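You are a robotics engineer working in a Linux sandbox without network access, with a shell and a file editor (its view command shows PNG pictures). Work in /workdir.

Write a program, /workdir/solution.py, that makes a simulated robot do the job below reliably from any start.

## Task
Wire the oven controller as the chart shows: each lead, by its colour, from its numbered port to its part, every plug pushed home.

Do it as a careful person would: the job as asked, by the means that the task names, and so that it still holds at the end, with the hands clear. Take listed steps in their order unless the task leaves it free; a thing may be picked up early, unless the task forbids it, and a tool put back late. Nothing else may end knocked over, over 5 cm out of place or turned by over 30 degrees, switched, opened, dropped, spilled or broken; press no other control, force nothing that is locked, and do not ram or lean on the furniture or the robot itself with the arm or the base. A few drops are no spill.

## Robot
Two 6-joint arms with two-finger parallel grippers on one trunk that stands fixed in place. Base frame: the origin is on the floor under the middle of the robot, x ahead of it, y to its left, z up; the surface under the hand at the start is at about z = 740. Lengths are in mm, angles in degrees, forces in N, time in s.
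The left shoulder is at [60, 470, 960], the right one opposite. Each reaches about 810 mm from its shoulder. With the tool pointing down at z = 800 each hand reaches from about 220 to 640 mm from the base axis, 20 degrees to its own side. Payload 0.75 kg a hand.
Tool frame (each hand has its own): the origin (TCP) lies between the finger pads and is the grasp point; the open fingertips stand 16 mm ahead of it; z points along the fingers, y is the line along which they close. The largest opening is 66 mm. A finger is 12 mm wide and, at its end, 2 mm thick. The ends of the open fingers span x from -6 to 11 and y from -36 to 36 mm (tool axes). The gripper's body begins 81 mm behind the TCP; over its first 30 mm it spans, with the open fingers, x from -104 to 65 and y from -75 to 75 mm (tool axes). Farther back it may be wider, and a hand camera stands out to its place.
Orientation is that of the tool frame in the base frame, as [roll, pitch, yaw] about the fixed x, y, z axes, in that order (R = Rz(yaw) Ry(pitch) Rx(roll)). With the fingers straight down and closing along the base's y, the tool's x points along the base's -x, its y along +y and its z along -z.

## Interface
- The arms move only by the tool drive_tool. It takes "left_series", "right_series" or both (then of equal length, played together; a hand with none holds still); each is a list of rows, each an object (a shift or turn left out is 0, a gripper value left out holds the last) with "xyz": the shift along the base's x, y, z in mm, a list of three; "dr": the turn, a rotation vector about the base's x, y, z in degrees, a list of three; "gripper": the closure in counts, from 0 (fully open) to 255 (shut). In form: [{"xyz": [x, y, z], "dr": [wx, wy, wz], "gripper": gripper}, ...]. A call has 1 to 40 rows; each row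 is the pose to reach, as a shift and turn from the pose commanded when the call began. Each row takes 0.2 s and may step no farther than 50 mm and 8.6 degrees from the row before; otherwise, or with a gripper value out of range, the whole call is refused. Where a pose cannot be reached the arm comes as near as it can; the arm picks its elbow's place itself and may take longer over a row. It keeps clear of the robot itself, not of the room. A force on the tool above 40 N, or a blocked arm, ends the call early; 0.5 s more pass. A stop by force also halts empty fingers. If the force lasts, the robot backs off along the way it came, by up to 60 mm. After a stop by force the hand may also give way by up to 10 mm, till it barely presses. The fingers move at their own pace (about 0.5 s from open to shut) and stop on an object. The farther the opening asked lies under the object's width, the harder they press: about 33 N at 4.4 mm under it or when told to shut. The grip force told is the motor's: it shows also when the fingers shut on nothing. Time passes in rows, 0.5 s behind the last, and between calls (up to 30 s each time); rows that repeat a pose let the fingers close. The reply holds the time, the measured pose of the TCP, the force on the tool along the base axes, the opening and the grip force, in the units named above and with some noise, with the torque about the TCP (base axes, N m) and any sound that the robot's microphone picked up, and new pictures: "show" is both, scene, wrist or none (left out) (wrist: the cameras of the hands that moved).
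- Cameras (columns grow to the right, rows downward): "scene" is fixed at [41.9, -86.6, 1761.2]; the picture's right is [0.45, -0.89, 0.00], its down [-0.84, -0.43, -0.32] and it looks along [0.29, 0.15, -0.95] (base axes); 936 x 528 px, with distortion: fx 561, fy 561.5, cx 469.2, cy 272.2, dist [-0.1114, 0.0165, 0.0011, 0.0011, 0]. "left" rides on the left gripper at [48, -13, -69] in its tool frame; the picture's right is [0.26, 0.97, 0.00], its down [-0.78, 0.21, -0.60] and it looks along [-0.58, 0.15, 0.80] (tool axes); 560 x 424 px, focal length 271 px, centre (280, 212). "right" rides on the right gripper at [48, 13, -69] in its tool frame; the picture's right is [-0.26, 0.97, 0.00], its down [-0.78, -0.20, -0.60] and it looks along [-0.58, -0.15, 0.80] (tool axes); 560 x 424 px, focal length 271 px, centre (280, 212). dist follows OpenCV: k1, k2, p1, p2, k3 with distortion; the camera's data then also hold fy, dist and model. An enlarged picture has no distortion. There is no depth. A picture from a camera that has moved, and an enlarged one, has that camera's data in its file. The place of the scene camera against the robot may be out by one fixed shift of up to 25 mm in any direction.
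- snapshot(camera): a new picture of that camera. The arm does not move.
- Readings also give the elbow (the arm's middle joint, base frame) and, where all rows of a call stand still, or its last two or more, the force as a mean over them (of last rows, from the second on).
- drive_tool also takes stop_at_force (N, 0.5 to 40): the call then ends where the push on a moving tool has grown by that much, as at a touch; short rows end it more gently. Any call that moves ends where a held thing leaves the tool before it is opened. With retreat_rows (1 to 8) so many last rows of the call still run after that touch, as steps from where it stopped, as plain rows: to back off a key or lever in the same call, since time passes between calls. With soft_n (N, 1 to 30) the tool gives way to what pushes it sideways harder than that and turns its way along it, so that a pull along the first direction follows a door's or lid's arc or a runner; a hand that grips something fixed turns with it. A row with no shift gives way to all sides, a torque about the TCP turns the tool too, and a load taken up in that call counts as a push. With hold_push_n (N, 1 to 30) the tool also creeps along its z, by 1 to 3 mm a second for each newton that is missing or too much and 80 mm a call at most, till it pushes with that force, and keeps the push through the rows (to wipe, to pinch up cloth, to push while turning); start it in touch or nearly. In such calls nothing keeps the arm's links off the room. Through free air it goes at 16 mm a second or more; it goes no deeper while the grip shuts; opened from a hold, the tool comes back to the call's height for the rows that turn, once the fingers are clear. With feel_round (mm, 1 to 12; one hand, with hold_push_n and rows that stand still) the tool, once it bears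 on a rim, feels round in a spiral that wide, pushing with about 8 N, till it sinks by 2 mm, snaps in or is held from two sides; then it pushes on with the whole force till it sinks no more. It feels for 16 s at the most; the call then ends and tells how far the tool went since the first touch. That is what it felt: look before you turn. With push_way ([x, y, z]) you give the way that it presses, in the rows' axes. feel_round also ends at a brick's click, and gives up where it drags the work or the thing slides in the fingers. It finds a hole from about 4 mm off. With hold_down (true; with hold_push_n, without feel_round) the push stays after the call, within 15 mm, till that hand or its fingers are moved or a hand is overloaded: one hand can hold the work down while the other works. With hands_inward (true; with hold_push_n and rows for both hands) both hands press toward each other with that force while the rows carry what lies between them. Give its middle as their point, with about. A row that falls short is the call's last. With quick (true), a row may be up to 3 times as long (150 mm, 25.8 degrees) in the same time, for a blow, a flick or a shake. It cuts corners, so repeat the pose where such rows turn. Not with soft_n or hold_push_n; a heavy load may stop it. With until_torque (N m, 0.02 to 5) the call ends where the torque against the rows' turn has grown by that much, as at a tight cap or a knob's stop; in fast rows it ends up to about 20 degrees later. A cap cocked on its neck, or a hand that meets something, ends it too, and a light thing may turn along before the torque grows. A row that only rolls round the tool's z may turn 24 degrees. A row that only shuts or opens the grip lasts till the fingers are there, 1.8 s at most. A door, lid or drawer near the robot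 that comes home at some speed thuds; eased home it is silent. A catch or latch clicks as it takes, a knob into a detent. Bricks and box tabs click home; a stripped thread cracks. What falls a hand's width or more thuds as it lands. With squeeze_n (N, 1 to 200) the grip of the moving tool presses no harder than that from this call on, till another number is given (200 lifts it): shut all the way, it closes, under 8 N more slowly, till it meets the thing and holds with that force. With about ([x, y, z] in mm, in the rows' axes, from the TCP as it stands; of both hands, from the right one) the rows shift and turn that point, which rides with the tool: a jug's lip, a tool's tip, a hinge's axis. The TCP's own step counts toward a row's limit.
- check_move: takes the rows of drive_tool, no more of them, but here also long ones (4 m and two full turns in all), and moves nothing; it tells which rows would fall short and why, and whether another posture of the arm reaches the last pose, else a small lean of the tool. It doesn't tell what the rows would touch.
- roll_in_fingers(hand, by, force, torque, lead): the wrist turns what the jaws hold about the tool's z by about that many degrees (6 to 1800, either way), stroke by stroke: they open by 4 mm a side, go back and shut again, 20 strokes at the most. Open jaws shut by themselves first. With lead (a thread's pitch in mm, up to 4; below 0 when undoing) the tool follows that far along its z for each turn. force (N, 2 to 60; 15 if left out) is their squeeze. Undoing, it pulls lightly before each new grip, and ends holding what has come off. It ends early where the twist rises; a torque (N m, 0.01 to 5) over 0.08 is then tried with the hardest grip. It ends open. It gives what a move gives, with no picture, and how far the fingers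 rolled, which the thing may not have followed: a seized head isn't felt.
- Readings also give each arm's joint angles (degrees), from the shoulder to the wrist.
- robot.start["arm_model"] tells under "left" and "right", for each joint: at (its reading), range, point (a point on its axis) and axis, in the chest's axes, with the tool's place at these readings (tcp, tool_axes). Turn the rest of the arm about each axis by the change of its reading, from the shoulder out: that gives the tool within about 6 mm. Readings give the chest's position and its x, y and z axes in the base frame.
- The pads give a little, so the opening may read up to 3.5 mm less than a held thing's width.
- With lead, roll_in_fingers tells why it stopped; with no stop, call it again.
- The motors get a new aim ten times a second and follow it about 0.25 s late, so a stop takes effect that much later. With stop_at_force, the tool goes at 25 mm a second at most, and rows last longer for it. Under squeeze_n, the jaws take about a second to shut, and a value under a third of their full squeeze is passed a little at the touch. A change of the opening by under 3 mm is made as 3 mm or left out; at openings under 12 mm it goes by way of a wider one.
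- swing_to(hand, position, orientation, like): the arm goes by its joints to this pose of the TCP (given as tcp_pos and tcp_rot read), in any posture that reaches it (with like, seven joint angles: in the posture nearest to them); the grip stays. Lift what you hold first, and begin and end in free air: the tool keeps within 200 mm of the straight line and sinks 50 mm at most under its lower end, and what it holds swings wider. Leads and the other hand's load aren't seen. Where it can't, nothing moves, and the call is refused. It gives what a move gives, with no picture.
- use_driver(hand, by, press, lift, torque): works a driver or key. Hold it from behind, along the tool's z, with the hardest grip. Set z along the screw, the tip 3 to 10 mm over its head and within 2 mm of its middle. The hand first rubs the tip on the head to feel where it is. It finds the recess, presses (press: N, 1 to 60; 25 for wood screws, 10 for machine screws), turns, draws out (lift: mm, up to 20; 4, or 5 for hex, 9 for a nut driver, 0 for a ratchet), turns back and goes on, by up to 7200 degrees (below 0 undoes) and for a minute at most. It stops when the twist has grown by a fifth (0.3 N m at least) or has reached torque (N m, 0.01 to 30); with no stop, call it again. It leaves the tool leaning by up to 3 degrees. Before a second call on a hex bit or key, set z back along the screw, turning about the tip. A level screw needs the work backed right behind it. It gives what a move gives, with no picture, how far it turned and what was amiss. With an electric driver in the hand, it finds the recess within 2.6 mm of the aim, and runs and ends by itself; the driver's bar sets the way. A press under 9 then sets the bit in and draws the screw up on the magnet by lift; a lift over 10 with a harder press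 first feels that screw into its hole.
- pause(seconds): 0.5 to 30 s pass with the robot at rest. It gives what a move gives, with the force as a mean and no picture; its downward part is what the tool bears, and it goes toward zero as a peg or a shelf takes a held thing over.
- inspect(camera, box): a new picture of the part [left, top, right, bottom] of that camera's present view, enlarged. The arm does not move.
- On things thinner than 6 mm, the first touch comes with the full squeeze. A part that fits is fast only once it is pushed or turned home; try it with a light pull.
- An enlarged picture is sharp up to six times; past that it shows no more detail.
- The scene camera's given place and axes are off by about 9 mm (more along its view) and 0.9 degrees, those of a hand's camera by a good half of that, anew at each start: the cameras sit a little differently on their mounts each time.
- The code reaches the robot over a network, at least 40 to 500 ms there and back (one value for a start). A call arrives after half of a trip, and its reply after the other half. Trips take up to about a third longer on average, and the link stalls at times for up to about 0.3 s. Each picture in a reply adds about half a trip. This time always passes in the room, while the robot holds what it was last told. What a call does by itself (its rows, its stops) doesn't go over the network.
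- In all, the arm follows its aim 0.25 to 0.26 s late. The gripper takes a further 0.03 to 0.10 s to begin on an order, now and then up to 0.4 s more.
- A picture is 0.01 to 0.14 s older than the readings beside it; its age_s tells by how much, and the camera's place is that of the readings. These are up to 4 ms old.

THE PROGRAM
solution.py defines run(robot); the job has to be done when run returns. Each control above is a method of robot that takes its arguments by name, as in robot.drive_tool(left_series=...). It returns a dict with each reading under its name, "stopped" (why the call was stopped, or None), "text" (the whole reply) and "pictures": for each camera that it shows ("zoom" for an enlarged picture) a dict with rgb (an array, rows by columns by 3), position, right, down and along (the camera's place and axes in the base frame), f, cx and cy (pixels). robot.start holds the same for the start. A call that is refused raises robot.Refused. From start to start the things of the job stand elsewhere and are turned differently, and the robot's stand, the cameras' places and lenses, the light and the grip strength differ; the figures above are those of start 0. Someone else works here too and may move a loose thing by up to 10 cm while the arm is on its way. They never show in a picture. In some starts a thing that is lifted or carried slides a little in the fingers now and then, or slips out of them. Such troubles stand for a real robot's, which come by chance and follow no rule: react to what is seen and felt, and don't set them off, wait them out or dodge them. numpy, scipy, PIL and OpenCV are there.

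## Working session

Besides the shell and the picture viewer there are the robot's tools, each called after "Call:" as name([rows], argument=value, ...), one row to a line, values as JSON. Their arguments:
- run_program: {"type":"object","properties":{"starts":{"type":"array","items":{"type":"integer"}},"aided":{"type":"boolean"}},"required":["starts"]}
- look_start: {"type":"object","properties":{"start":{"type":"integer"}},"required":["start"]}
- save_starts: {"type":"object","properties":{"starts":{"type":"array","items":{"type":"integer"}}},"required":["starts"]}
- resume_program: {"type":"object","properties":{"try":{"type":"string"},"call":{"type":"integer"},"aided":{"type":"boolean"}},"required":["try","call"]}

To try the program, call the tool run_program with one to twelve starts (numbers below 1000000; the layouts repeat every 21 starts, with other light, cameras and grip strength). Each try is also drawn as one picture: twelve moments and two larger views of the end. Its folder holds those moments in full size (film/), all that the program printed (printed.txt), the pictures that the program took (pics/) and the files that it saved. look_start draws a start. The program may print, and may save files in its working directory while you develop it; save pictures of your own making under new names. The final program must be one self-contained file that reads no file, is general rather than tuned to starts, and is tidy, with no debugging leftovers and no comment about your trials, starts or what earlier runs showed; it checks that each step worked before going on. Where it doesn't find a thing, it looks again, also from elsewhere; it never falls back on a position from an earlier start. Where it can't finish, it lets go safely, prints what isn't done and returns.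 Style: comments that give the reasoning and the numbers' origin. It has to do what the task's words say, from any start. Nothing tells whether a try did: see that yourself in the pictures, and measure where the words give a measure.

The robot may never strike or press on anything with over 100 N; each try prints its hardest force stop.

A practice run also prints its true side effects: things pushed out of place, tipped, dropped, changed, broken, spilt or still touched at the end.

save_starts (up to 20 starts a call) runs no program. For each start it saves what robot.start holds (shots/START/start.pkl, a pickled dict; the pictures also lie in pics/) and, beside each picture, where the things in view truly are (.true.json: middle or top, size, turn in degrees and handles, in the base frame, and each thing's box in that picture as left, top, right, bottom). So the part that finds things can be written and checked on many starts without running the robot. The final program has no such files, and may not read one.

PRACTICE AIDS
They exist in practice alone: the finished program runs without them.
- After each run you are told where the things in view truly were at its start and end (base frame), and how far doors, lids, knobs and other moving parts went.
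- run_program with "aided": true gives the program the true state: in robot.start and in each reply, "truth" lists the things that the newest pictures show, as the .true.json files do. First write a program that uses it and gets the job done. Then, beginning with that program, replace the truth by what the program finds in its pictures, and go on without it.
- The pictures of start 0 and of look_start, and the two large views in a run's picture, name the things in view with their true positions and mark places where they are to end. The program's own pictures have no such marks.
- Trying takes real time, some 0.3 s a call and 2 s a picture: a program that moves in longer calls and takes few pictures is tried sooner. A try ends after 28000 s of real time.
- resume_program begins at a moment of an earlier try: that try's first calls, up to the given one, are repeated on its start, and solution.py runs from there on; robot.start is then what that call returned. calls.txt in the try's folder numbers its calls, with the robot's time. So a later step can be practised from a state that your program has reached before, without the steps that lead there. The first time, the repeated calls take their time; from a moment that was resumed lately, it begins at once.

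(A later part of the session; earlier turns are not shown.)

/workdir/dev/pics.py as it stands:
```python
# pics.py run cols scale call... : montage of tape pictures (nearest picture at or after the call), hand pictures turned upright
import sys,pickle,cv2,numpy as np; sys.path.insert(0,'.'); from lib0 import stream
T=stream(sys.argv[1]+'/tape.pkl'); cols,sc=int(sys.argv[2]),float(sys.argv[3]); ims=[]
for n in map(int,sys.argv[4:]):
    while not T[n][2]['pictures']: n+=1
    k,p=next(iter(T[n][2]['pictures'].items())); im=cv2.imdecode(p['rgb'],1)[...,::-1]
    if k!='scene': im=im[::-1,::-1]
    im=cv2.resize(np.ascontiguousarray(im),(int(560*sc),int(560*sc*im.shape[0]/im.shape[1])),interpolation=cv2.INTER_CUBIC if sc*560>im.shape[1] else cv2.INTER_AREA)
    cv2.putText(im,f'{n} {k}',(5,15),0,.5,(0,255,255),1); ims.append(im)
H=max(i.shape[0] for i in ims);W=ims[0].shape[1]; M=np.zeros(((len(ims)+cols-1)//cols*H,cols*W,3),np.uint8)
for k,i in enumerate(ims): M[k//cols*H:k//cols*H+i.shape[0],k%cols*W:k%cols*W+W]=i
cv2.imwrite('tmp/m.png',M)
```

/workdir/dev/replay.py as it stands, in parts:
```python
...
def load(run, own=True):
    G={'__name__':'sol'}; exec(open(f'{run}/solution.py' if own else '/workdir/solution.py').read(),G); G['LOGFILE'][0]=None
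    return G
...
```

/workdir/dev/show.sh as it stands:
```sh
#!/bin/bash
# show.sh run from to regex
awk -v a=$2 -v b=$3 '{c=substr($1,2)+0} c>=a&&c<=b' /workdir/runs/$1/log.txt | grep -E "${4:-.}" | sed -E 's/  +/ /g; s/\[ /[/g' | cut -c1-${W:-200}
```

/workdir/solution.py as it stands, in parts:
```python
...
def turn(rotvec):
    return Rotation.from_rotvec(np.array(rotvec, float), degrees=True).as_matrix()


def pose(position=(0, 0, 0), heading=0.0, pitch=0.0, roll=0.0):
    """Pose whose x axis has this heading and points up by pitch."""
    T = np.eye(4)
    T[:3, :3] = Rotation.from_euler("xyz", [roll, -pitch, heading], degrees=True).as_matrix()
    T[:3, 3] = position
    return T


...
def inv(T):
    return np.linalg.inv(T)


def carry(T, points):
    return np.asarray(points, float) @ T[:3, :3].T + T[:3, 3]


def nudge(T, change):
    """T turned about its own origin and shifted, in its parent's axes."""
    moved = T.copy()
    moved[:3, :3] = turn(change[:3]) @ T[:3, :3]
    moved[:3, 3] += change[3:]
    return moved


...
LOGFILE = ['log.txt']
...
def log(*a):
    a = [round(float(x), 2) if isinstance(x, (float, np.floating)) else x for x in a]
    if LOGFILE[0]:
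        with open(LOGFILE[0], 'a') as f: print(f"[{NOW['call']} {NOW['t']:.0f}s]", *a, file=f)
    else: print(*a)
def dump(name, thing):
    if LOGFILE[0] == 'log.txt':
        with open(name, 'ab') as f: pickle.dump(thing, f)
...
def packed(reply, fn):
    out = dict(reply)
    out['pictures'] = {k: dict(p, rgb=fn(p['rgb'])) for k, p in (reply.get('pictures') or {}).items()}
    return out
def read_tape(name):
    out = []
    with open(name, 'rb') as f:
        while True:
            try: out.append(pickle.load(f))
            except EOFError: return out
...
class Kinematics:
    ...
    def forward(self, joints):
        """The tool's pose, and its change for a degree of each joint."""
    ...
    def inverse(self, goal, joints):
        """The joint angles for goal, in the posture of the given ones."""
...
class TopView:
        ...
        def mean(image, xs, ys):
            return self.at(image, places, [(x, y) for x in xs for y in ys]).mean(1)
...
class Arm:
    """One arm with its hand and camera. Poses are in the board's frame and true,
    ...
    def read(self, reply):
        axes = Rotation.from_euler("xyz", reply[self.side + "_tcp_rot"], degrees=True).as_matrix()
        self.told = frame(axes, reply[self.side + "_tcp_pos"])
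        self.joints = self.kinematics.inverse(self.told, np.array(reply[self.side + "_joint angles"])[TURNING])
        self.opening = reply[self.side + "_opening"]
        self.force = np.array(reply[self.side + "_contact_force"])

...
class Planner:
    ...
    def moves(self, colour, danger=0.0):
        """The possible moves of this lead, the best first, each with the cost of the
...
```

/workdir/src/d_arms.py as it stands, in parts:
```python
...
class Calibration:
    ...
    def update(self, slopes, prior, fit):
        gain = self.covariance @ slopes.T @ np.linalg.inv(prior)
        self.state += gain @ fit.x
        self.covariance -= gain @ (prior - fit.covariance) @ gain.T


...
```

```bash
cd /workdir; cat > dev/t29.py <<'E'
# dump free moves from tapes: (run, side, segment, joints, lag, jac, way, call)
import pickle,sys,re
exec(open('solution.py').read()); LOGFILE[0]=None
out=[]
for run in sys.argv[1:]:
    T=read_tape(f'{run}/tape.pkl'); st=T[0][2]
    skip=set(int(l[1:].split()[0]) for l in open(f'{run}/log.txt') if 'PUSH' in l)
    class R: start=packed(st,lambda b:cv2.imdecode(b,1))
    arms={s:Arm(R,s) for s in ('left','right')}; seg={'left':0,'right':0}
    for c,(n,kw,r) in enumerate(T):
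        if n!='drive_tool': continue
        s='left' if 'left_series' in kw else 'right'; a=arms[s]; rows=kw[s+'_series']
        aims=[nudge(a.aim,np.r_[x['dr'],x['xyz']]) for x in rows]
        q0=a.joints; before=a.aim; a.read(r); a.aim=aims[-1]
        if r['stopped'] or 'out of reach' in r['text']:
            seg[s]+=1; a.aim=a.told
            out.append(dict(run=run,side=s,seg=seg[s],reset=True,q=a.joints,c=c)); continue
        qa=a.kinematics.inverse(a.aim,a.joints)
        prev=aims[-3] if len(aims)>2 else before
        dq=qa-a.kinematics.inverse(prev,a.joints)
        Tt,J=a.kinematics.forward(a.joints)
        # gravity levers for unit masses at elbow, wrist, tcp, housing
        k=a.kinematics; Tm=np.eye(4); axes=[];pts=[]
        for axis,point,Rm in zip(k.axes,k.points,turn(k.axes*(a.joints-k.rest)[:,None])):
            axes.append(Tm[:3,:3]@axis); pts.append(carry(Tm,point)); link=pose(point-Rm@point); link[:3,:3]=Rm; Tm=Tm@link
        axes,pts=np.array(axes),np.array(pts)
        G=np.array([[np.cross(axes[j],p-pts[j])[2]/1000*(j<upto) for j in range(6)] for p,upto in ((pts[2],2),(pts[4],3),(Tt[:3,3],6),(carry(Tt,[-100,0,-200]),6))]).T
        out.append(dict(run=run,side=s,seg=seg[s],reset=False,q=a.joints,lag=qa-a.joints,J=J,dq=dq,moved=a.joints-q0,c=c,G=G,push=c in skip or c-1 in skip,F=a.force,n=len(rows),T=Tt,open=a.opening))
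pickle.dump(out,open('tmp/moves.pkl','wb')); print(len(out))
E
python3 dev/t29.py runs/012_start{1,3,4,7,11} runs/011_start*
cat > dev/t30.py <<'E'
import pickle,numpy as np
np.set_printoptions(suppress=True,precision=2,linewidth=200)
D=pickle.load(open('tmp/moves.pkl','rb'))
K=np.array([2.7,4,6,1.1,1.8,1.3])
for run in sorted({d['run'] for d in D}):
  for side in ('left','right'):
    M=[d for d in D if d['run']==run and d['side']==side and not d['reset'] and not d['push'] and d['n']>1]
    if len(M)<20: continue
    segs=sorted({d['seg'] for d in M})
    for name in ('bias','bias+grav','bias+grav+const'):
        A=[];b=[];jj=[]
        for d in M:
            Ji=np.linalg.inv(d['J'])
            for j in range(6):
                if abs(d['dq'][j])<0.5 or d['moved'][j]*np.sign(d['dq'][j])<0.1: continue
                row=np.zeros(6*len(segs)+16)
                row[j]=np.sign(d['dq'][j])
                if 'grav' in name: row[6:10]=d['G'][j]/K[j]
                if 'const' in name: row[10+j]=1
                k=16+6*segs.index(d['seg']); row[k:k+6]=-Ji[j]
                A.append(row);b.append(d['lag'][j]);jj.append(j)
        A,b,jj=map(np.array,(A,b,jj)); w=np.ones(len(b))
        for it in range(8):
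            x=np.linalg.solve(A.T@(w[:,None]*A)+1e-5*np.eye(A.shape[1]),A.T@(w*b)); r=b-A@x; w=1/(1+(r/0.3)**2)
        print(run[-8:],side[0],len(M),f'{name:16s}','mad',np.array([1.48*np.median(abs(r[jj==j])) for j in range(6)]),'half',x[:6],'g',x[6:10],'c',x[10:16] if 'const' in name else '', 'b0',x[16:22] if name=='bias+grav' else '')
E
python3 dev/t30.py | cut -c1-230
```

```text
3542
1_start0 l 53 bias             mad [0.35 0.41 0.46 0.93 0.43 0.76] half [ 0.14  1.07  0.7   0.44 -0.08  0.07] g [0. 0. 0. 0.] c  b0 
1_start0 l 53 bias+grav        mad [0.17 0.18 0.34 0.35 0.37 0.46] half [ 0.14  1.15  0.41 -0.07  0.09  0.04] g [12.18 23.8  -9.12 -5.5 ] c  b0 [-0.77 -0.36 -0.01 -1.27  1.48  8.52]
1_start0 l 53 bias+grav+const  mad [0.29 0.2  0.31 0.19 0.27 0.45] half [0.15 1.15 0.4  0.12 0.02 0.13] g [ 19.61  16.54  -4.86 -11.29] c [-0.27 -0.34 -0.74  0.38 -0.42 -1.33] b0 
1_start0 r 27 bias             mad [0.14 0.24 0.39 0.23 0.5  0.33] half [0.2  0.8  0.75 0.04 0.12 0.21] g [0. 0. 0. 0.] c  b0 
1_start0 r 27 bias+grav        mad [0.14 0.22 0.28 0.48 0.38 0.44] half [0.2  1.23 0.38 0.05 0.25 0.22] g [ 15.65  25.37 -14.77  -2.35] c  b0 [ 1.02 -0.26 -0.16 -2.87  0.3   8.23]
1_start0 r 27 bias+grav+const  mad [0.09 0.25 0.2  0.13 0.3  0.21] half [0.22 1.26 0.4  0.09 0.12 0.22] g [19.99 15.46 -5.09 -8.44] c [ 0.   -0.15 -0.13  0.41 -1.1  -1.02] b0 
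_start11 l 91 bias             mad [0.32 0.43 0.39 0.44 0.48 0.51] half [0.18 0.82 0.8  0.19 0.17 0.12] g [0. 0. 0. 0.] c  b0 
_start11 l 91 bias+grav        mad [0.37 0.21 0.3  0.53 0.25 0.53] half [0.21 1.21 0.48 0.15 0.25 0.  ] g [26.52  9.56 -9.81  0.82] c  b0 [-0.81 -0.33 -0.18 -2.86  0.06  7.37]
_start11 l 91 bias+grav+const  mad [0.25 0.22 0.3  0.2  0.22 0.4 ] half [0.21 1.22 0.49 0.15 0.29 0.12] g [30.26 13.43 -7.37 -8.63] c [ 0.01 -0.01 -0.45 -0.18 -0.61 -1.16] b0 
_start11 r 82 bias             mad [0.42 0.33 0.38 1.13 0.45 0.85] half [0.24 0.88 0.77 0.24 0.14 0.22] g [0. 0. 0. 0.] c  b0 
_start11 r 82 bias+grav        mad [0.36 0.18 0.43 0.62 0.2  0.51] half [0.22 1.15 0.46 0.01 0.18 0.26] g [24.88  6.05 -7.5   2.75] c  b0 [ 0.34 -0.6  -0.01 -0.69 -2.03  7.33]
_start11 r 82 bias+grav+const  mad [0.39 0.21 0.31 0.5  0.15 0.51] half [0.22 1.19 0.49 0.13 0.19 0.26] g [29.1   3.81 -3.79 -8.37] c [ 0.31 -0.72 -0.42 -0.04 -0.9  -0.91] b0 
1_start3 l 42 bias             mad [0.21 0.37 0.34 0.43 0.27 0.32] half [0.14 0.96 0.96 0.38 0.15 0.1 ] g [0. 0. 0. 0.] c  b0 
1_start3 l 42 bias+grav        mad [0.17 0.16 0.15 0.67 0.29 0.39] half [0.17 1.36 0.68 0.29 0.17 0.09] g [21.69  5.52 -6.46  3.12] c  b0 [-0.35 -0.48 -0.07 -1.36 -0.17  4.66]
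1_start3 l 42 bias+grav+const  mad [0.18 0.2  0.26 0.09 0.17 0.14] half [0.2  1.34 0.64 0.14 0.21 0.18] g [ 15.24  17.03  -1.78 -10.4 ] c [ 0.24 -0.1   0.41 -0.61 -0.89 -1.39] b0 
1_start3 r 36 bias             mad [0.29 0.36 0.5  0.39 0.51 0.51] half [0.23 1.05 0.94 0.04 0.16 0.22] g [0. 0. 0. 0.] c  b0 
1_start3 r 36 bias+grav        mad [0.34 0.17 0.17 0.25 0.37 0.39] half [0.25 1.27 0.33 0.04 0.22 0.24] g [15.3  15.16 -7.4  -0.79] c  b0 [ 0.76 -0.82 -0.11 -0.12 -0.05  8.75]
1_start3 r 36 bias+grav+const  mad [0.3  0.16 0.21 0.2  0.24 0.36] half [0.25 1.28 0.35 0.16 0.2  0.31] g [24.99  6.62 -5.28 -7.02] c [-0.09 -0.73 -0.62 -0.21 -1.28 -0.1 ] b0 
2_start1 l 265 bias             mad [0.25 0.53 0.5  0.78 0.64 0.6 ] half [0.14 1.1  0.61 0.05 0.3  0.19] g [0. 0. 0. 0.] c  b0 
2_start1 l 265 bias+grav        mad [0.23 0.18 0.44 0.36 0.48 0.52] half [0.14 1.26 0.45 0.2  0.19 0.39] g [16.92 16.69 -7.12 -3.2 ] c  b0 [-0.52 -0.61 -0.15 -1.18 -0.47  6.71]
2_start1 l 265 bias+grav+const  mad [0.25 0.2  0.43 0.4  0.37 0.55] half [0.29 1.28 0.51 0.28 0.14 0.28] g [25.36 14.   -9.2  -7.95] c [ 0.17 -0.45 -0.7  -0.46 -0.43 -0.59] b0 
2_start1 r 218 bias             mad [0.39 0.54 0.94 0.82 0.73 0.92] half [ 0.11  1.3   1.    0.19 -0.02  0.23] g [0. 0. 0. 0.] c  b0 
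2_start1 r 218 bias+grav        mad [0.37 0.34 0.53 0.6  0.56 0.85] half [0.07 1.25 0.5  0.25 0.1  0.32] g [10.22 14.18  0.95 -6.13] c  b0 [ 0.8  -0.71  0.56 -1.48 -0.13 12.52]
2_start1 r 218 bias+grav+const  mad [0.38 0.32 0.54 0.54 0.5  0.58] half [0.14 1.29 0.34 0.23 0.09 0.21] g [32.67  3.1  -2.93 -4.95] c [-0.05 -0.28 -1.03 -0.28  0.38 -1.28] b0 
_start11 l 45 bias             mad [0.33 0.4  0.36 0.49 0.41 0.29] half [0.07 0.7  0.95 0.08 0.35 0.03] g [0. 0. 0. 0.] c  b0 
_start11 l 45 bias+grav        mad [0.32 0.13 0.25 0.23 0.26 0.27] half [ 0.07  1.19  0.64  0.    0.23 -0.1 ] g [10.69 15.23 -8.33  0.46] c  b0 [-0.55 -0.17 -0.03 -1.58  1.46  6.17]
_start11 l 45 bias+grav+const  mad [0.28 0.12 0.25 0.16 0.23 0.27] half [0.07 1.21 0.6  0.1  0.18 0.04] g [26.04 11.09 -9.77 -3.87] c [ 0.32 -0.23 -0.88 -0.34 -0.26 -0.37] b0 
_start11 r 149 bias             mad [0.22 0.76 0.39 0.54 0.43 0.54] half [ 0.2   0.62  0.61 -0.26  0.35  0.23] g [0. 0. 0. 0.] c  b0 
_start11 r 149 bias+grav        mad [0.19 0.25 0.34 0.33 0.24 0.4 ] half [0.2  1.06 0.56 0.07 0.24 0.25] g [18.88 11.9  -6.29 -1.23] c  b0 [ 0.6  -0.11  0.3  -1.9   0.56  6.6 ]
_start11 r 149 bias+grav+const  mad [0.14 0.2  0.3  0.28 0.23 0.3 ] half [0.2  1.08 0.53 0.12 0.24 0.24] g [20.63  4.34 -2.43 -4.56] c [ 0.31 -0.59  0.12  0.36 -0.59 -0.4 ] b0 
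2_start3 l 314 bias             mad [0.29 0.48 0.44 0.83 0.39 0.8 ] half [0.1  1.11 0.59 0.06 0.1  0.25] g [0. 0. 0. 0.] c  b0 
2_start3 l 314 bias+grav        mad [0.25 0.18 0.36 0.75 0.34 0.62] half [0.13 1.35 0.53 0.17 0.15 0.28] g [18.17  2.71 -4.68  7.15] c  b0 [-0.51 -1.04 -0.22  1.2  -0.19  7.47]
2_start3 l 314 bias+grav+const  mad [0.21 0.19 0.32 0.49 0.34 0.52] half [0.04 1.34 0.52 0.1  0.14 0.28] g [19.07 14.7  -3.39 -5.39] c [-0.21  0.61 -0.24  0.31 -0.59 -2.34] b0 
2_start3 r 139 bias             mad [0.24 0.37 0.4  0.51 0.44 0.52] half [0.17 1.12 0.65 0.13 0.13 0.18] g [0. 0. 0. 0.] c  b0 
2_start3 r 139 bias+grav        mad [0.21 0.16 0.27 0.43 0.34 0.4 ] half [0.17 1.25 0.41 0.1  0.17 0.19] g [13.52  5.1   2.18  1.19] c  b0 [ 0.54 -1.35  0.16  0.72  0.82 10.82]
2_start3 r 139 bias+grav+const  mad [0.25 0.15 0.25 0.34 0.26 0.33] half [0.15 1.26 0.44 0.14 0.15 0.27] g [19.87  5.18  0.94 -6.75] c [-0.04 -0.36 -0.62  0.01 -0.98 -0.85] b0 
2_start4 l 156 bias             mad [0.22 0.81 0.9  0.57 1.09 0.46] half [ 0.24  1.36  0.72 -0.09  0.26  0.2 ] g [0. 0. 0. 0.] c  b0 
2_start4 l 156 bias+grav        mad [0.23 0.37 0.6  0.44 0.59 0.46] half [0.13 1.3  0.34 0.16 0.14 0.3 ] g [ 31.13  11.55 -12.72   2.11] c  b0 [-0.2  -0.06 -0.54 -2.14  3.16  7.71]
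2_start4 l 156 bias+grav+const  mad [0.2  0.26 0.39 0.37 0.3  0.47] half [0.33 1.26 0.33 0.22 0.14 0.26] g [27.7   6.52 -3.13 -9.63] c [ 0.81 -1.49  0.61 -0.27 -0.72 -2.31] b0 
2_start4 r 268 bias             mad [0.19 0.45 0.52 0.9  0.46 1.01] half [0.29 0.82 0.6  0.34 0.14 0.33] g [0. 0. 0. 0.] c  b0 
2_start4 r 268 bias+grav        mad [0.19 0.22 0.33 0.81 0.37 0.89] half [0.27 1.05 0.46 0.23 0.23 0.3 ] g [  9.46  16.8  -10.18   2.29] c  b0 [ 0.88 -0.79  0.15  1.02  1.13  9.23]
2_start4 r 268 bias+grav+const  mad [0.21 0.25 0.35 0.55 0.38 0.76] half [0.26 1.04 0.39 0.1  0.12 0.32] g [  6.25  20.12  -3.47 -11.05] c [-0.   -0.52  0.01  1.3  -0.4  -2.67] b0 
2_start7 l 122 bias             mad [0.26 0.44 0.38 0.59 0.5  0.78] half [0.04 1.19 0.45 0.01 0.2  0.08] g [0. 0. 0. 0.] c  b0 
2_start7 l 122 bias+grav        mad [0.23 0.22 0.4  0.7  0.33 0.84] half [ 0.22  1.1   0.34 -0.02  0.15  0.09] g [13.91  9.79 -4.64  0.04] c  b0 [-0.64 -0.27 -0.16 -1.92  2.49  5.28]
2_start7 l 122 bias+grav+const  mad [0.2  0.19 0.28 0.35 0.32 0.64] half [0.26 1.07 0.27 0.14 0.17 0.07] g [ 4.12 16.28  1.05 -7.09] c [ 0.35 -0.4   0.84 -0.43  0.34 -2.  ] b0 
2_start7 r 116 bias             mad [0.25 0.3  0.28 0.75 0.51 0.57] half [ 0.14  0.64  0.77  0.    0.23 -0.19] g [0. 0. 0. 0.] c  b0 
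2_start7 r 116 bias+grav        mad [0.25 0.2  0.31 0.34 0.45 0.41] half [ 0.15  1.09  0.45 -0.09  0.28 -0.12] g [12.24  8.61 -8.9   7.06] c  b0 [ 0.86 -0.7  -0.04 -2.99  1.38  7.92]
2_start7 r 116 bias+grav+const  mad [0.2  0.17 0.24 0.24 0.27 0.41] half [ 0.11  1.08  0.44  0.06  0.19 -0.06] g [ 19.97  11.8  -11.27   1.81] c [-0.45  0.18 -0.89 -1.12 -0.71 -0.28] b0 
```

```bash
cd /workdir; cat > dev/t31.py <<'E'
import pickle,numpy as np,sys
from scipy.optimize import minimize
np.set_printoptions(suppress=True,precision=2,linewidth=200)
D=pickle.load(open('tmp/moves.pkl','rb'))
K=np.array([2.7,4,6,1.1,1.8,1.3]); HALF=np.array([0.17,1.2,0.45,0.17,0.19,0.2])
G=[[d for d in D if d['run']==run and d['side']==side] for run in sorted({d['run'] for d in D}) for side in ('left','right')]
def go(P,mode,show=False):
    big=[];small=[];nll=0;gs=[];rs=[]
    SC=P['sc']
    for M in G:
        x=np.r_[HALF,np.zeros(6),0,0,0,0,0,0,P['g']*(mode!='nograv')]
        C=np.diag(np.r_[0.2*HALF,P['mid'],np.full(6,1e-3),P['gs']*(mode!='nograv')+1e-3]**2)
        ref=None; last=None
        def H(d,ways): return np.c_[np.diag(ways),np.eye(6),np.linalg.inv(d['J']),d['G']/K[:,None]]
        first=True
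        for d in M:
            if d['reset']: first=True; continue
            if first:
                # lag is 0 at about this posture, within the friction band
                dd=last if last is not None else None
                h=H(dd or REF[id(M)],np.zeros(6))
                C[12:18]=0;C[:,12:18]=0;C[12:18,12:18]=np.diag([3,3,3,20,20,20.])**2
                S=h@C@h.T+np.diag(P['rs']*HALF+0.1)**2; Kg=C@h.T@np.linalg.inv(S); x=x-Kg@(h@x); C=C-Kg@S@Kg.T
            travel=np.linalg.norm(d['moved']); last=d
            keep=np.exp(-travel/P['len'])
            x[6:12]*=keep; C[6:12]*=keep; C[:,6:12]*=keep; C[6:12,6:12]+=np.diag((1-keep**2)*P['mid']**2+P['q']**2)
            C[12:18,12:18]+=np.diag(np.repeat(P['drift'],3)**2)
            C[:6,:6]+=np.diag((P['hq']*travel*HALF)**2)
            if d['push'] or d['n']==1: first=False; continue
            ways=np.clip(d['dq']/0.06,-1,1); ok=(abs(d['dq'])>0.5)&(d['moved']*ways>0.05)|(abs(d['moved'])>0.3)
            ways=np.where(abs(d['dq'])>0.5,ways,np.sign(d['moved']))
            h=H(d,ways); r=(d['lag']-h@x)*ok
            e=np.linalg.norm((d['J']@r)[3:]); (rs if first else big if travel>25 else small).append(e); first=False
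            if not ok.any(): continue
            h=h[ok];r=r[ok]; S=h@C@h.T+np.diag(SC[ok]**2); m=r@np.linalg.solve(S,r)
            infl=max(1,m/ok.sum()/4)
            S2=h@C@h.T+np.diag(SC[ok]**2)*infl; Kg=C@h.T@np.linalg.inv(S2); x=x+Kg@r; C=C-Kg@S2@Kg.T
            nll+=0.5*np.linalg.slogdet(S)[1]+0.5*(4+ok.sum())*np.log(1+m/4)
        gs.append(x[18:])
    if show: print(mode,'big',len(big),np.percentile(big,[50,90,97]),'small',len(small),np.percentile(small,[50,90,97]),'after reset',np.percentile(rs,[50,90]),'g',np.mean(gs,0),np.std(gs,0),round(nll))
    return nll
exec(open('solution.py').read()); LOGFILE[0]=None
REF={}
for M in G:
    st=read_tape(M[0]['run']+'/tape.pkl')[0][2]
    class R: start=packed(st,lambda b:cv2.imdecode(b,1))
    a=Arm(R,M[0]['side']);k=a.kinematics; Tt,J=k.forward(a.joints); Tm=np.eye(4); axes=[];pts=[]
    for axis,point,Rm in zip(k.axes,k.points,turn(k.axes*(a.joints-k.rest)[:,None])):
        axes.append(Tm[:3,:3]@axis); pts.append(carry(Tm,point)); link=pose(point-Rm@point); link[:3,:3]=Rm; Tm=Tm@link
    REF[id(M)]=dict(J=J,G=np.array([[np.cross(axes[j],p-pts[j])[2]/1000*(j<upto) for j in range(6)] for p,upto in ((pts[2],2),(pts[4],3),(Tt[:3,3],6),(carry(Tt,[-100,0,-200]),6))]).T)
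P=dict(sc=np.array([.1,.13,.15,.3,.2,.35]),mid=np.array([.25,.2,.3,.4,.3,.4]),g=np.array([17,12,-6,0.]),gs=np.array([6,5,4,3.]),len=60,q=0.02,drift=np.array([.02,.1]),hq=0.001,rs=0.7)
go(P,'full',True); go(dict(P,mid=np.array([.3,.8,.9,.7,.7,.7])),'nograv',True)
for k,vs in dict(drift=[np.array([0,0.]),np.array([.05,.1]),np.array([.02,.3]),np.array([.05,.3])],len=[30,150],q=[0,0.05],hq=[0,0.003],gs=[np.array([6,5,4,0.]),np.array([0,5,0,0.]),np.zeros(4)]).items():
    for v in vs: print(k,v,end=' '); go(dict(P,**{k:v}),'full',True)
E
time python3 dev/t31.py
```

```text
full big 512 [3.14 6.14 9.17] small 1593 [1.53 3.96 6.21] after reset [2.17 6.46] g [18.67 12.59 -8.96  0.22] [3.09 2.82 1.75 2.46] -4510
nograv big 512 [ 6.73 12.65 15.17] small 1593 [1.73 5.36 8.87] after reset [3.37 7.44] g [0. 0. 0. 0.] [0. 0. 0. 0.] -2900
drift [0. 0.] full big 512 [3.1  6.17 9.12] small 1593 [1.55 4.07 6.25] after reset [2.17 6.48] g [18.79 12.69 -9.13  0.29] [3.41 2.87 1.85 2.59] -4103
drift [0.05 0.1 ] full big 512 [2.98 6.05 9.05] small 1593 [1.46 3.95 6.18] after reset [2.17 6.47] g [18.66 12.34 -8.71  0.08] [2.94 2.74 1.77 2.32] -4821
drift [0.02 0.3 ] full big 512 [3.27 6.2  9.05] small 1593 [1.5  3.99 6.27] after reset [2.17 6.48] g [18.83 12.51 -8.83  0.02] [2.74 2.76 1.62 2.35] -4701
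drift [0.05 0.3 ] full big 512 [3.12 6.2  9.02] small 1593 [1.46 3.92 6.33] after reset [2.17 6.51] g [18.94 12.31 -8.73 -0.04] [2.73 2.71 1.67 2.27] -4874
len 30 full big 512 [3.07 6.02 8.94] small 1593 [1.51 4.1  6.28] after reset [2.17 6.41] g [18.84 12.11 -8.64  0.45] [3.04 2.78 1.67 2.47] -4264
len 150 full big 512 [3.26 6.51 9.45] small 1593 [1.56 3.91 6.09] after reset [2.17 6.48] g [18.21 13.67 -9.08 -0.7 ] [3.34 2.97 1.89 2.33] -4490
q 0 full big 512 [3.1  6.15 9.18] small 1593 [1.53 3.95 6.2 ] after reset [2.17 6.46] g [18.64 12.6  -8.92  0.21] [3.11 2.83 1.76 2.46] -4515
q 0.05 full big 512 [3.14 6.09 9.15] small 1593 [1.52 3.98 6.25] after reset [2.17 6.49] g [18.84 12.57 -9.12  0.24] [3.01 2.79 1.74 2.43] -4475
hq 0 full big 512 [2.93 5.68 8.86] small 1593 [1.54 3.8  6.31] after reset [2.17 6.89] g [19.66 12.35 -9.08  0.29] [3.17 2.8  1.7  2.45] -4542
hq 0.003 full big 512 [ 3.28  6.98 11.46] small 1593 [1.56 4.27 6.77] after reset [2.17 6.48] g [17.   13.14 -8.77  0.14] [3.15 2.86 1.8  2.48] -4268
gs [6. 5. 4. 0.] full big 512 [3.12 6.01 9.2 ] small 1593 [1.52 3.92 6.24] after reset [2.16 6.44] g [18.62 12.85 -8.92  0.  ] [3.17 2.27 1.54 0.  ] -4503
gs [0. 5. 0. 0.] full big 512 [2.87 6.03 8.96] small 1593 [1.5  3.85 6.01] after reset [2.16 6.5 ] g [17.   10.61 -6.   -0.  ] [0.   1.18 0.   0.  ] -4505
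gs [0. 0. 0. 0.] full big 512 [2.97 6.37 8.64] small 1593 [1.46 3.78 5.85] after reset [2.15 6.27] g [17. 12. -6. -0.] [0. 0. 0. 0.] -4508
real	0m5.093s
user	0m5.022s
sys	0m0.216s
```

```bash
cd /workdir; cat > dev/t32.py <<'E'
src=open('dev/t31.py').read()
exec(src[:src.index("go(P,'full',True)")])
def regs(d,kind):
    J=d['J']; G=np.zeros((6,4))
    G[1,0]=-J[5,1]; G[1,1]=-J[5,2]; G[2,2]=-J[5,2]; G[4,3]=-J[5,4]
    return G*K[:,None]
for M in G:
    for d in M+[REF[id(M)]]:
        if 'J' in d: d['G']=regs(d,0)
print(G[0][30]['J'][5],G[0][30]['q'])
P.update(drift=np.array([.05,.2]),hq=0.0005)
for g,gs in (([0,0,0,0],[.3,.3,.3,.3]),([-.3,.2,0,0],[.1,.1,0,0]),([-.3,.2,0,0],[0,0,0,0]),([-.33,.3,0,0],[0,0,0,0]),([-.3,.3,0,0],[0,0,0,0]),([-.25,0,0,0],[0.1,0,0,0])):
    go(dict(P,g=np.array(g,float),gs=np.array(gs,float)),'full',True)
E
python3 dev/t32.py
```

```text
[-0.   -8.18 -4.7  -0.78 -0.17  0.  ] [ 43.07  29.57 109.39 -48.5   26.85  81.09]
full big 512 [ 2.71  6.5  10.49] small 1593 [1.4  3.67 6.21] after reset [3.37 7.24] g [-0.34  0.35 -0.12  0.19] [0.03 0.05 0.04 0.1 ] -4768
full big 512 [2.66 6.3  9.4 ] small 1593 [1.42 3.64 6.  ] after reset [2.3  6.87] g [-0.32  0.28 -0.    0.  ] [0.03 0.05 0.   0.  ] -4736
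full big 512 [2.7  6.65 9.91] small 1593 [1.41 3.57 5.62] after reset [2.27 6.75] g [-0.3  0.2 -0.   0. ] [0. 0. 0. 0.] -4724
full big 512 [2.67 6.28 9.08] small 1593 [1.43 3.67 5.74] after reset [2.3  6.88] g [-0.33  0.3  -0.    0.  ] [0. 0. 0. 0.] -4768
full big 512 [2.91 6.01 8.27] small 1593 [1.47 3.68 6.01] after reset [2.4  7.09] g [-0.3  0.3 -0.   0. ] [0. 0. 0. 0.] -4707
full big 512 [ 2.7   6.43 10.09] small 1593 [1.4  3.78 6.33] after reset [2.31 6.55] g [-0.17  0.   -0.    0.  ] [0.02 0.   0.   0.  ] -4506
```

```bash
cd /workdir; for c in 83 336 341 376 647 680; do W=150 dev/show.sh 012_start1 $((c-2)) $c "send|miss|cords" | sed 's/q \[[^]]*\]//'; echo; done; W=150 dev/show.sh 012_start4 78 80 "send|miss|cords"| sed 's/q \[[^]]*\]//';  W=150 dev/show.sh 012_start4 566 568 "send|miss|cords"| sed 's/q \[[^]]*\]//'
```

```text
[81 130s] send right 7 [-202.52 -111.65 19.7 ]  lag [-0.54 2.72 -4.01 0.88 1.26 -0.88] F [2.6 4.2 3.9] 12.5 
[81 130s] miss [-0.75 0.35 -0.07 -1.26 -1.24 -5.12]
[82 131s] send right 1 [-202.42 -112.05 18.81]  lag [-0.57 2.6 -3.98 1.04 1.23 -0.95] F [-1. -2.4 4.9] 22.6 
[83 132s] send right 4 [-204.42 -103.89 66.36]  lag [-0.36 -0.96 -2.39 1.04 0.49 -0.44] F [-0.1 -3.1 -6.1] 22.6 
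[83 132s] miss [0.16 0.08 -0.06 2.12 2.45 3.83]

[335 504s] send left 8 [-240.43 311.03 230.46]  lag [0.82 -0.12 0.61 -0.57 -0.51 1.33] F [11.6 -2.4 1.1] 65.5 
[335 504s] miss [-0.11 -1.15 0.13 2.03 2.8 10.62]
[336 507s] send right 12 [-146.79 -172.86 95.99]  lag [0.55 1.17 -1.21 -1.19 -0.04 0.73] F [-10.7 -13.9 0.6] 65.5 
[336 507s] miss [-1.01 1.69 -0.13 -10.07 1.25 -24.01]

[339 513s] send right 10 [-106.27 -118.14 42.88]  lag [0.18 1.91 -3.25 0.13 1.94 -0.1 ] F [-9.3 -16. 4.5] 27.7 
[339 513s] miss [-0.78 0.14 1.58 -10.34 -0.72 -23.05]
[340 514s] send right 1 [-106.17 -117.94 42.98]  lag [0.18 1.87 -3.16 0.1 1.89 -0.06] F [-9.1 -15.3 2.9] 27.7 
[341 515s] send right 3 [-122.84 -116.5 68.18]  lag [0.01 -0.78 -2.11 0.8 1.37 -0.82] F [8.7 14.9 -6.4] 27.7 
[341 515s] miss [-0.15 -0.42 0.89 -6.75 2.14 -17.16]

[375 588s] send left 11 [-240.84 309.06 224.35]  lag [0.07 -0.15 0.57 -0.45 -0.19 -0.06] F [11.1 -3.1 -0.1] 65.5 
[375 588s] miss [0.3 -0.65 -0.03 1.3 0.33 5.08]
[376 591s] send right 11 [-147.89 -175.09 97.18]  lag [0.62 1.64 -2.47 -1.39 0.8 0.99] F [-11. -14.4 0.9] 65.9 
[376 591s] miss [-0.82 1.56 -0.18 -10.89 -2.37 -22.82]

[645 996s] send left 11 [-151.59 -23.13 21.49]  lag [-0.12 1.43 -0.92 1.01 0.08 -0.74] F [1.4 -2.1 8.1] 12.5 
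[645 996s] miss [1.09 -0.14 0.34 1.63 5.96 -3.33]
[646 998s] send left 1 [-151.79 -22.83 21.6 ]  lag [-0.13 1.41 -0.85 0.97 -0.13 -0.61] F [-0.2 0.1 0.8] 22.2 
[647 1000s] send left 3 [-155.08 -27.28 62.35]  lag [-0.19 -2.19 -0.54 1.08 -0.18 -1.03] F [-0.6 3.1 -7.9] 22.6 
[647 1000s] miss [0.25 0.12 0.57 2.84 -0.97 -2.97]

[678 1048s] send left 11 [-172.53 -20.44 20.81]  lag [-0.16 1.35 -1.12 1.18 -0.07 -0.81] F [1.4 -1.6 5.2] 12.9 
[678 1048s] miss [1.36 -0.14 0.18 -1.43 6.54 -4.14]
[679 1049s] send left 1 [-172.83 -20.14 20.5 ]  lag [-0.14 1.35 -1.16 1.05 -0.05 -0.81] F [-1.5 2.4 0.3] 21.8 
[680 1051s] send left 3 [-182.5 -26.94 61.95]  lag [-0.26 -1.36 -1.46 0.98 0.5 -0.97] F [0.3 -1.6 -8.3] 21.8 
[680 1051s] miss [-0.73 0.39 0.26 -1.39 -4.62 -1.63]

[78 97s] send left 10 [-204.56 -8.35 19.56]  lag [-0.42 1.35 -1.48 0.97 -0.12 -0.52] F [0. -0.5 9.3] 12.5 
[78 97s] miss [2.1 -0.01 0.32 0.12 5.01 -5. ]
[79 99s] send left 1 [-204.46 -8.34 19.46]  lag [-0.41 1.33 -1.46 0.97 -0.12 -0.51] F [0.1 -1.2 0.3] 22.6 
[80 100s] send left 3 [-207.66 -16.27 57.89]  lag [-0.52 -1.83 -1.12 1.33 0.03 -0.89] F [1.2 -3.4 -6.9] 22.6 
[80 100s] miss [0.28 0.05 0.29 -0.4 -2.87 -5.71]
[566 652s] send right 6 [-147.07 -219.38 36.98]  lag [3.59 2.03 -0.77 4.14 -1.65 -0.67] F [17.3 -26.6 5.6] 15.1 
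[566 652s] miss [-2.07 -2.12 -2.38 29.07 -24.04 4.05]
[567 654s] send right 1 [-176.64 -196.63 31.71]  lag [-0.78 1.81 -0.69 1.16 -1.07 -0.67] F [-2.8 -7.9 5.6] 22.1 
[568 655s] send right 3 [-180.64 -187.31 72.67]  lag [-0.64 -0.53 0.15 0.76 -1.23 -0.29] F [-0.5 -1.5 -7.2] 22.1 
[568 655s] miss [-0.39 -0.17 -0.36 2.04 1.06 -1.22]
```

```bash
cd /workdir; for c in 81 645 678; do W=150 dev/show.sh 012_start1 $((c-3)) $((c-1)) "send|miss|cords|barrel" | sed 's/q \[[^]]*\]//'; echo; done; W=150 dev/show.sh 012_start4 75 77 "send|miss|cords|barrel"| sed 's/q \[[^]]*\]//'; echo;  W=150 dev/show.sh 012_start4 545 566 "MOVE|send|cords"| sed 's/q \[[^]]*\]//'; grep -c cords runs/012_start*/log.txt; grep -c "cords True" runs/012_start*/log.txt
```

```text
[78 124s] send right 2 [-228.07 -88.67 80.85]  lag [-0.5 1.29 -7.46 1.02 2.99 -1.31] F [-0.5 -0.9 -7.1] 12.5 
[78 124s] miss [-0.8 0.23 0.04 -1.43 -3.39 -3.84]
[79 126s] send right 2 [-229.18 -89.14 95.24]  lag [-0.61 3.73 -7.06 0.79 2.63 -0.92] F [-8.8 -21.1 0.6] 12.5 
[79 126s] miss [-1.32 0.78 0.28 -2.54 -3.86 -7.11]
[80 127s] send right 2 [-230.13 -93.64 92.33]  lag [-0.63 0.99 -6. 1. 2.45 -0.97] F [7.2 20.1 -4.4] 12.5 
[80 127s] miss [-2.8 1.09 0.34 -3.49 -8.36 -27.67]

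[642 990s] send left 2 [-105.21 196.22 120.75]  lag [-0.25 -0.71 -0.77 0.26 0.64 -0.36] F [11.4 -8.2 -4.6] 12.5 
[642 990s] miss [-0.38 -0.13 -0.24 -0.28 -0.38 0.92]
[643 992s] send left 2 [-100.27 210.66 118.82]  lag [-0.67 -0.93 -0.64 -0.21 0.65 0.09] F [12.8 -12.3 -6.8] 12.9 
[643 992s] miss [-0.55 0.31 -0.58 -1.76 -4.6 -1.03]
[644 993s] send left 2 [-93.31 222.5 119.29]  lag [-1.76 -1.21 -0.2 -0.75 0.69 0.63] F [13.7 -20.6 -11.6] 12.9 
[644 993s] miss [-0.47 0.17 -1.76 -1.2 -11.42 -0.59]

[675 1042s] send left 2 [-118.63 177.4 118.59]  lag [-0.04 -0.55 -0.55 0.06 0.41 -0.19] F [10.2 -9.9 -4.5] 12.9 
[675 1042s] miss [-0.39 0.08 -0.07 -0.45 -0.98 0.33]
[676 1043s] send left 2 [-111.81 188.41 118.25]  lag [-0.65 -0.75 -0.26 -0.4 1.17 0.47] F [13.2 -16.2 -8.5] 12.9 
[676 1043s] miss [-0.91 -0.03 -1.3 -0.28 -8.36 -0.25]
[677 1045s] send left 2 [-106.46 196.82 117.85]  lag [-2.1 -1.07 0.08 -0.73 1.83 0.35] F [15.2 -24.1 -11.4] 13.3 
[677 1045s] miss [-1.44 -0.24 -2.32 -1.59 -18.34 -0.9 ]

[75 92s] send left 1 [-196.13 4.7 18.58]  lag [-0.53 1.94 -2.67 0.95 1.1 -0.4 ] F [5.6 -13.1 9.1] 12.7 
[76 94s] send left 6 [-228.43 -39.03 30.5 ]  lag [-0.2 2.65 -5.24 0.85 2.46 -0.33] F [-6.9 17.6 2.7] 12.5 
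[76 94s] miss [0.19 0.09 0.17 -1.19 3.04 -1.81]
[77 95s] send left 2 [-228.83 -32.91 37.49]  lag [-0.34 -0.5 -3.75 0.93 1.73 -0.46] F [4. -9.3 -5.5] 12.5 
[77 95s] miss [1.87 0.17 0.13 -0.4 6.11 -10.91]

[545 626s] send right 2 [-202.24 58.2 45.82]  lag [0.27 0.93 0.46 -0.32 0.24 0.41] F [0.7 2.8 4.3] 12.5 
[547 627s] send right 4 [-201.48 55.75 21.83]  lag [0. 1.13 -0.48 -0.47 0.33 0.38] F [-3.6 -9. 3.7] 12.5 
[548 628s] send right 1 [-201.19 55.55 21.33]  lag [0.04 1.09 -0.51 -0.47 0.4 0.4 ] F [-4.5 -10.1 3.1] 22.6 
[549 629s] send right 3 [-206.48 50.09 54.9 ]  lag [0.22 -2.09 0.93 -0.57 -0.52 0.53] F [2.2 2.1 -7. ] 22.6 
[550 633s] send right 15 [-228.26 -5.81 113.82]  lag [0.49 -2.66 3.12 -2.08 -2.58 1.13] F [6.6 16.6 -4. ] 66.0 
[551 633s] MOVE green [-49.5 -390.83 6.8 ] right (15, 0) port 2 4.73 None
[552 636s] send right 11 [-81.12 -395.86 126.05]  lag [0.12 1.25 0.63 -2.52 -2.19 1.47] F [-11.1 -0.5 -0.4] 66.0 
[554 638s] send right 4 [-162.09 -402.37 204.93]  lag [0.51 -0.76 2.3 -2.29 -2.24 1.21] F [10.9 2.9 -0.4] 66.0 
[555 638s] MOVE green [-142.12 -239.79 -50.68] right (30, 0) port 2 3.48 None
[556 640s] send right 5 [-164.38 -258.17 119.08]  lag [0.45 1.18 1.28 -2.21 -3.32 0.94] F [-8.2 -6.6 0.9] 66.0 
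[557 640s] MOVE green [-142.84 -240.55 -53.19] right (30, 0) port 2 3.48 None
[558 644s] send right 18 [-145.38 -232.72 66.39]  lag [-0.52 2.03 -0.55 0.67 -0.48 0.19] F [-5.8 -10. 2.5] 28.1 
[559 644s] cords True 2 -2 150.4 93.76
[560 646s] send right 1 [-145.69 -232.85 65.73]  lag [-0.55 1.92 -0.34 0.67 -0.82 0.13] F [-4.6 -9.2 2.5] 0.0 
[561 647s] send right 4 [-145.89 -240.41 34.9 ]  lag [-0.77 2.21 -0.59 0.43 -0.72 -0.1 ] F [-2.5 -1.8 3.2] 0.0 
[562 648s] send right 1 [-145.88 -240.51 34.51]  lag [-0.78 2.08 -0.5 0.43 -0.84 -0.12] F [-5.6 -7. 3.2] 28.1 
[563 649s] send right 2 [-145.38 -240.61 30.92]  lag [-0.97 2.18 -0.72 0.28 -0.98 -0.3 ] F [-5.5 -6.1 3.7] 28.1 
[564 650s] send right 2 [-144.32 -241.52 19.43]  lag [-0.89 2.19 -0.8 0.32 -1.06 -0.08] F [-6.2 -6.9 6. ] 28.1 
[565 651s] send right 1 [-142.82 -241.17 19.45]  lag [-0.86 2.05 -0.61 0.67 -1.11 -0.22] F [-4.2 -7.4 4.5] 13.3 
[566 652s] send right 6 [-147.07 -219.38 36.98]  lag [3.59 2.03 -0.77 4.14 -1.65 -0.67] F [17.3 -26.6 5.6] 15.1 
runs/012_start0/log.txt:1
runs/012_start1/log.txt:21
runs/012_start11/log.txt:10
runs/012_start3/log.txt:21
runs/012_start4/log.txt:18
runs/012_start7/log.txt:12
runs/012_start0/log.txt:0
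runs/012_start1/log.txt:11
runs/012_start11/log.txt:2
runs/012_start3/log.txt:13
runs/012_start4/log.txt:10
runs/012_start7/log.txt:4
```

```bash
cd /workdir; grep -E "MOVE|TROUBLE" runs/012_start4/log.txt | awk '{k=$3 $4; print}' | sed -E 's/  +/ /g; s/\[ /[/g' | cut -c1-110 | awk 'NR>1{ if (substr($1,2)+0 > prev+8 || /TROUBLE/ || last ~ /TROUBLE/) print last } {last=$0; prev=substr($1,2)+0} END{print last}'; python3 dev/pics.py runs/012_start4 3 0.9 551 555 557 559 569 573
```

```text
[12 12s] MOVE yellow [-85.13 -206.45 6.29] right (20, 0) [-200. -4. 0.] 4.17 None
[29 35s] MOVE yellow [-86.3 -257.32 -34.77] right (30, 0) port 4 1.09 None
[68 80s] MOVE yellow [-195.49 0.75 56.92] left (15, 0) SONDA 2.96 None
[80 100s] TROUBLE the left hand was held back
[84 107s] MOVE yellow [-203.74 -9.82 66.37] left (15, 180) [-136. 156. 25.] 3.3 None
[122 150s] MOVE yellow [-136.69 158.57 53.69] left (25, 0) SONDA 0.0 None
[156 190s] MOVE white [-96.04 41.86 -18.55] left (30, 0) [-200. -116. -25.] 6.51 None
[174 213s] MOVE white [-47.22 86.95 -35.38] left (20, 0) port 5 4.58 None
[241 290s] TROUBLE neither hand can get at the white plugs
[241 290s] TROUBLE neither hand can get at the white plugs
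[241 290s] TROUBLE neither hand can get at the white plugs
[243 292s] MOVE blue [-79.16 -114.37 29. ] right (20, 0) GAS 2.31 None
[293 342s] MOVE blue [-104.13 -68.7 29.72] right (30, 0) port 1 2.29 None
[376 433s] MOVE red [-69.41 228.74 -33.6 ] left (15, 0) [-200. -36. 0.] 6.21 None
[395 458s] MOVE red [-65.67 237.47 35.87] left (30, 0) port 3 3.72 None
[432 503s] MOVE red [-207.71 -35.17 -60.59] right (15, 180) [-184. -228. -25.] 3.43 None
[470 546s] MOVE red [-186.35 -230.73 -70.61] right (25, 0) FAISCA 1.07 None
[506 586s] MOVE green [-55.28 -337.91 11.74] right (15, 0) [-200. 60. 0.] 13.4 None
[557 640s] MOVE green [-142.84 -240.55 -53.19] right (30, 0) port 2 3.48 None
[568 655s] TROUBLE the right hand was held back
[572 661s] MOVE green [-153.57 -218.85 -44.91] right (20, 0) port 2 3.92 None
[647 743s] MOVE green [-195.45 61.39 37.32] left (25, 0) FONTE 0.07 None
[709 810s] MOVE white [-157.72 -110.98 7.27] right (20, 0) ALARME 0.17 None
```

View /workdir/tmp/m.png

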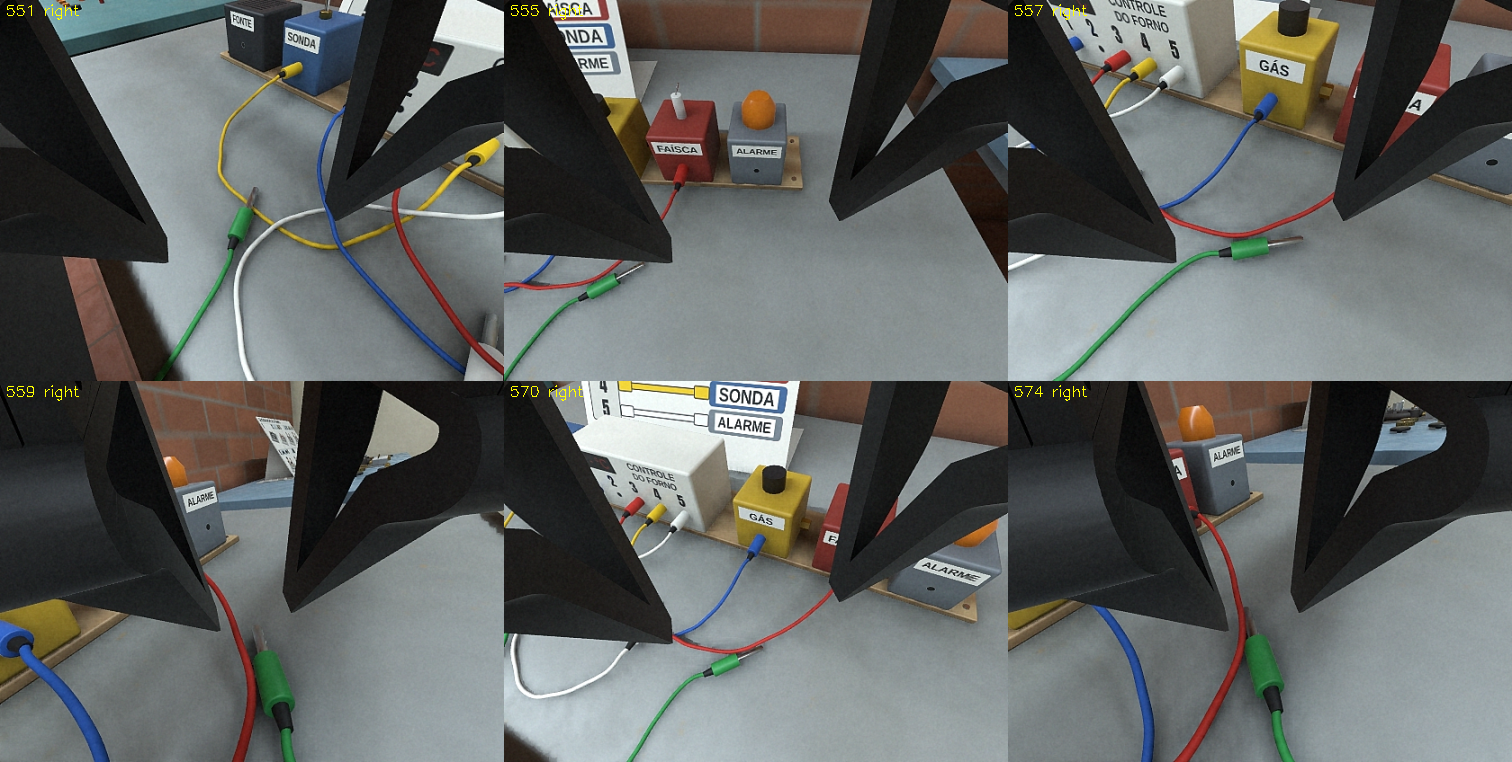

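```bash
cd /workdir; cat > dev/moves.sh <<'E'
#!/bin/bash
grep -E "MOVE|TROUBLE|at grasp|cords" /workdir/runs/$1/log.txt | sed -E 's/  +/ /g; s/\[ /[/g' | awk '/MOVE/{m=$0; next} /cords/{c=$4; next} /at grasp/{print m, "| near",c, "open",$NF; next} {print}' | cut -c1-140
E
chmod +x dev/moves.sh; dev/moves.sh 012_start1;  python3 dev/pics.py runs/012_start1 3 0.9 612 616 648 652 681 686
```

```text
[12 17s] MOVE white [-106.38 30.48 -6.4 ] left (30, 0) [-200. -116. 0.] 4.32 None | near False open 12.5
[29 46s] MOVE white [-117.36 78.9 26.89] left (30, 0) port 5 0.79 None | near False open 12.5
[66 104s] MOVE white [-190.24 -124.58 -52.12] right (20, 0) ALARME 1.33 None | near True open 12.5
[83 132s] TROUBLE the right hand was held back
[87 141s] MOVE white [-199.94 -115.26 -57.65] right (0, 0) [-120. -292. 0.] 3.95 None | near True open 12.9
[126 199s] MOVE white [-119.39 -292.15 -55.77] right (25, 0) ALARME 0.04 None | near False open 12.5
[206 307s] MOVE yellow [-123.4 -186.58 23.26] right (30, 0) [-200. -4. 25.] 8.32 None | near False open 12.5
[224 335s] MOVE yellow [-67.83 -234.72 23.83] right (25, 0) [-120. -180. -25.] 7.13 None | near False open 12.5
[242 368s] MOVE yellow [-76.51 -147.19 22.75] left (30, 0) port 4 5.86 None | near False open 12.5
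[278 422s] MOVE yellow [-196.14 8.78 69.32] left (20, 0) SONDA 1.16 None | near True open 12.9
[336 507s] TROUBLE the right hand was held back
[341 515s] TROUBLE the right hand was held back
[355 548s] MOVE green [-43.05 -190. -57.85] right (25, 0) [-168. -4. 25.] 17.19 GAS | near False open 12.9
[376 591s] TROUBLE the right hand was held back
[379 597s] MOVE red [-79.84 221.74 22.45] left (15, 0) [-200. -116. 25.] 7.46 None | near False open 12.5
[402 637s] MOVE red [-213.97 24.33 34.44] left (25, 0) port 3 0.08 None | near True open 12.5
[456 715s] MOVE green [-110.72 -296.23 -70.04] right (0, 0) [-200. -212. -25.] 7.18 FAISCA | near True open 12.5
[487 763s] MOVE red [-189.41 -106.29 -60.71] right (15, 180) [-120. -212. -25.] 3.94 None | near True open 12.5
[523 817s] MOVE red [-118.71 -210.82 -38.85] right (25, 0) FAISCA 0.19 None | near False open 12.5
[558 872s] MOVE green [-194.75 -215.81 -50.82] left (30, 0) port 2 3.24 None | near True open 12.5
[616 952s] MOVE green [-138.93 -22. 26.39] left (20, 0) FONTE 0.18 None | near True open 12.5
[647 1000s] TROUBLE the left hand was held back
[651 1006s] MOVE green [-150.45 -22.67 11.8 ] left (25, 0) FONTE 0.27 None | near True open 13.3
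[680 1051s] TROUBLE the left hand was held back
[684 1057s] MOVE green [-166.55 -6.87 51.79] left (30, 0) FONTE 0.45 None | near True open 12.5
[751 1154s] MOVE blue [-89.94 -118.35 7.96] right (25, 0) GAS 1.14 None | near True open 12.9
[813 1240s] MOVE blue [-93.48 -69.19 21.1 ] left (25, 0) port 1 0.45 None | near False open 12.5
```

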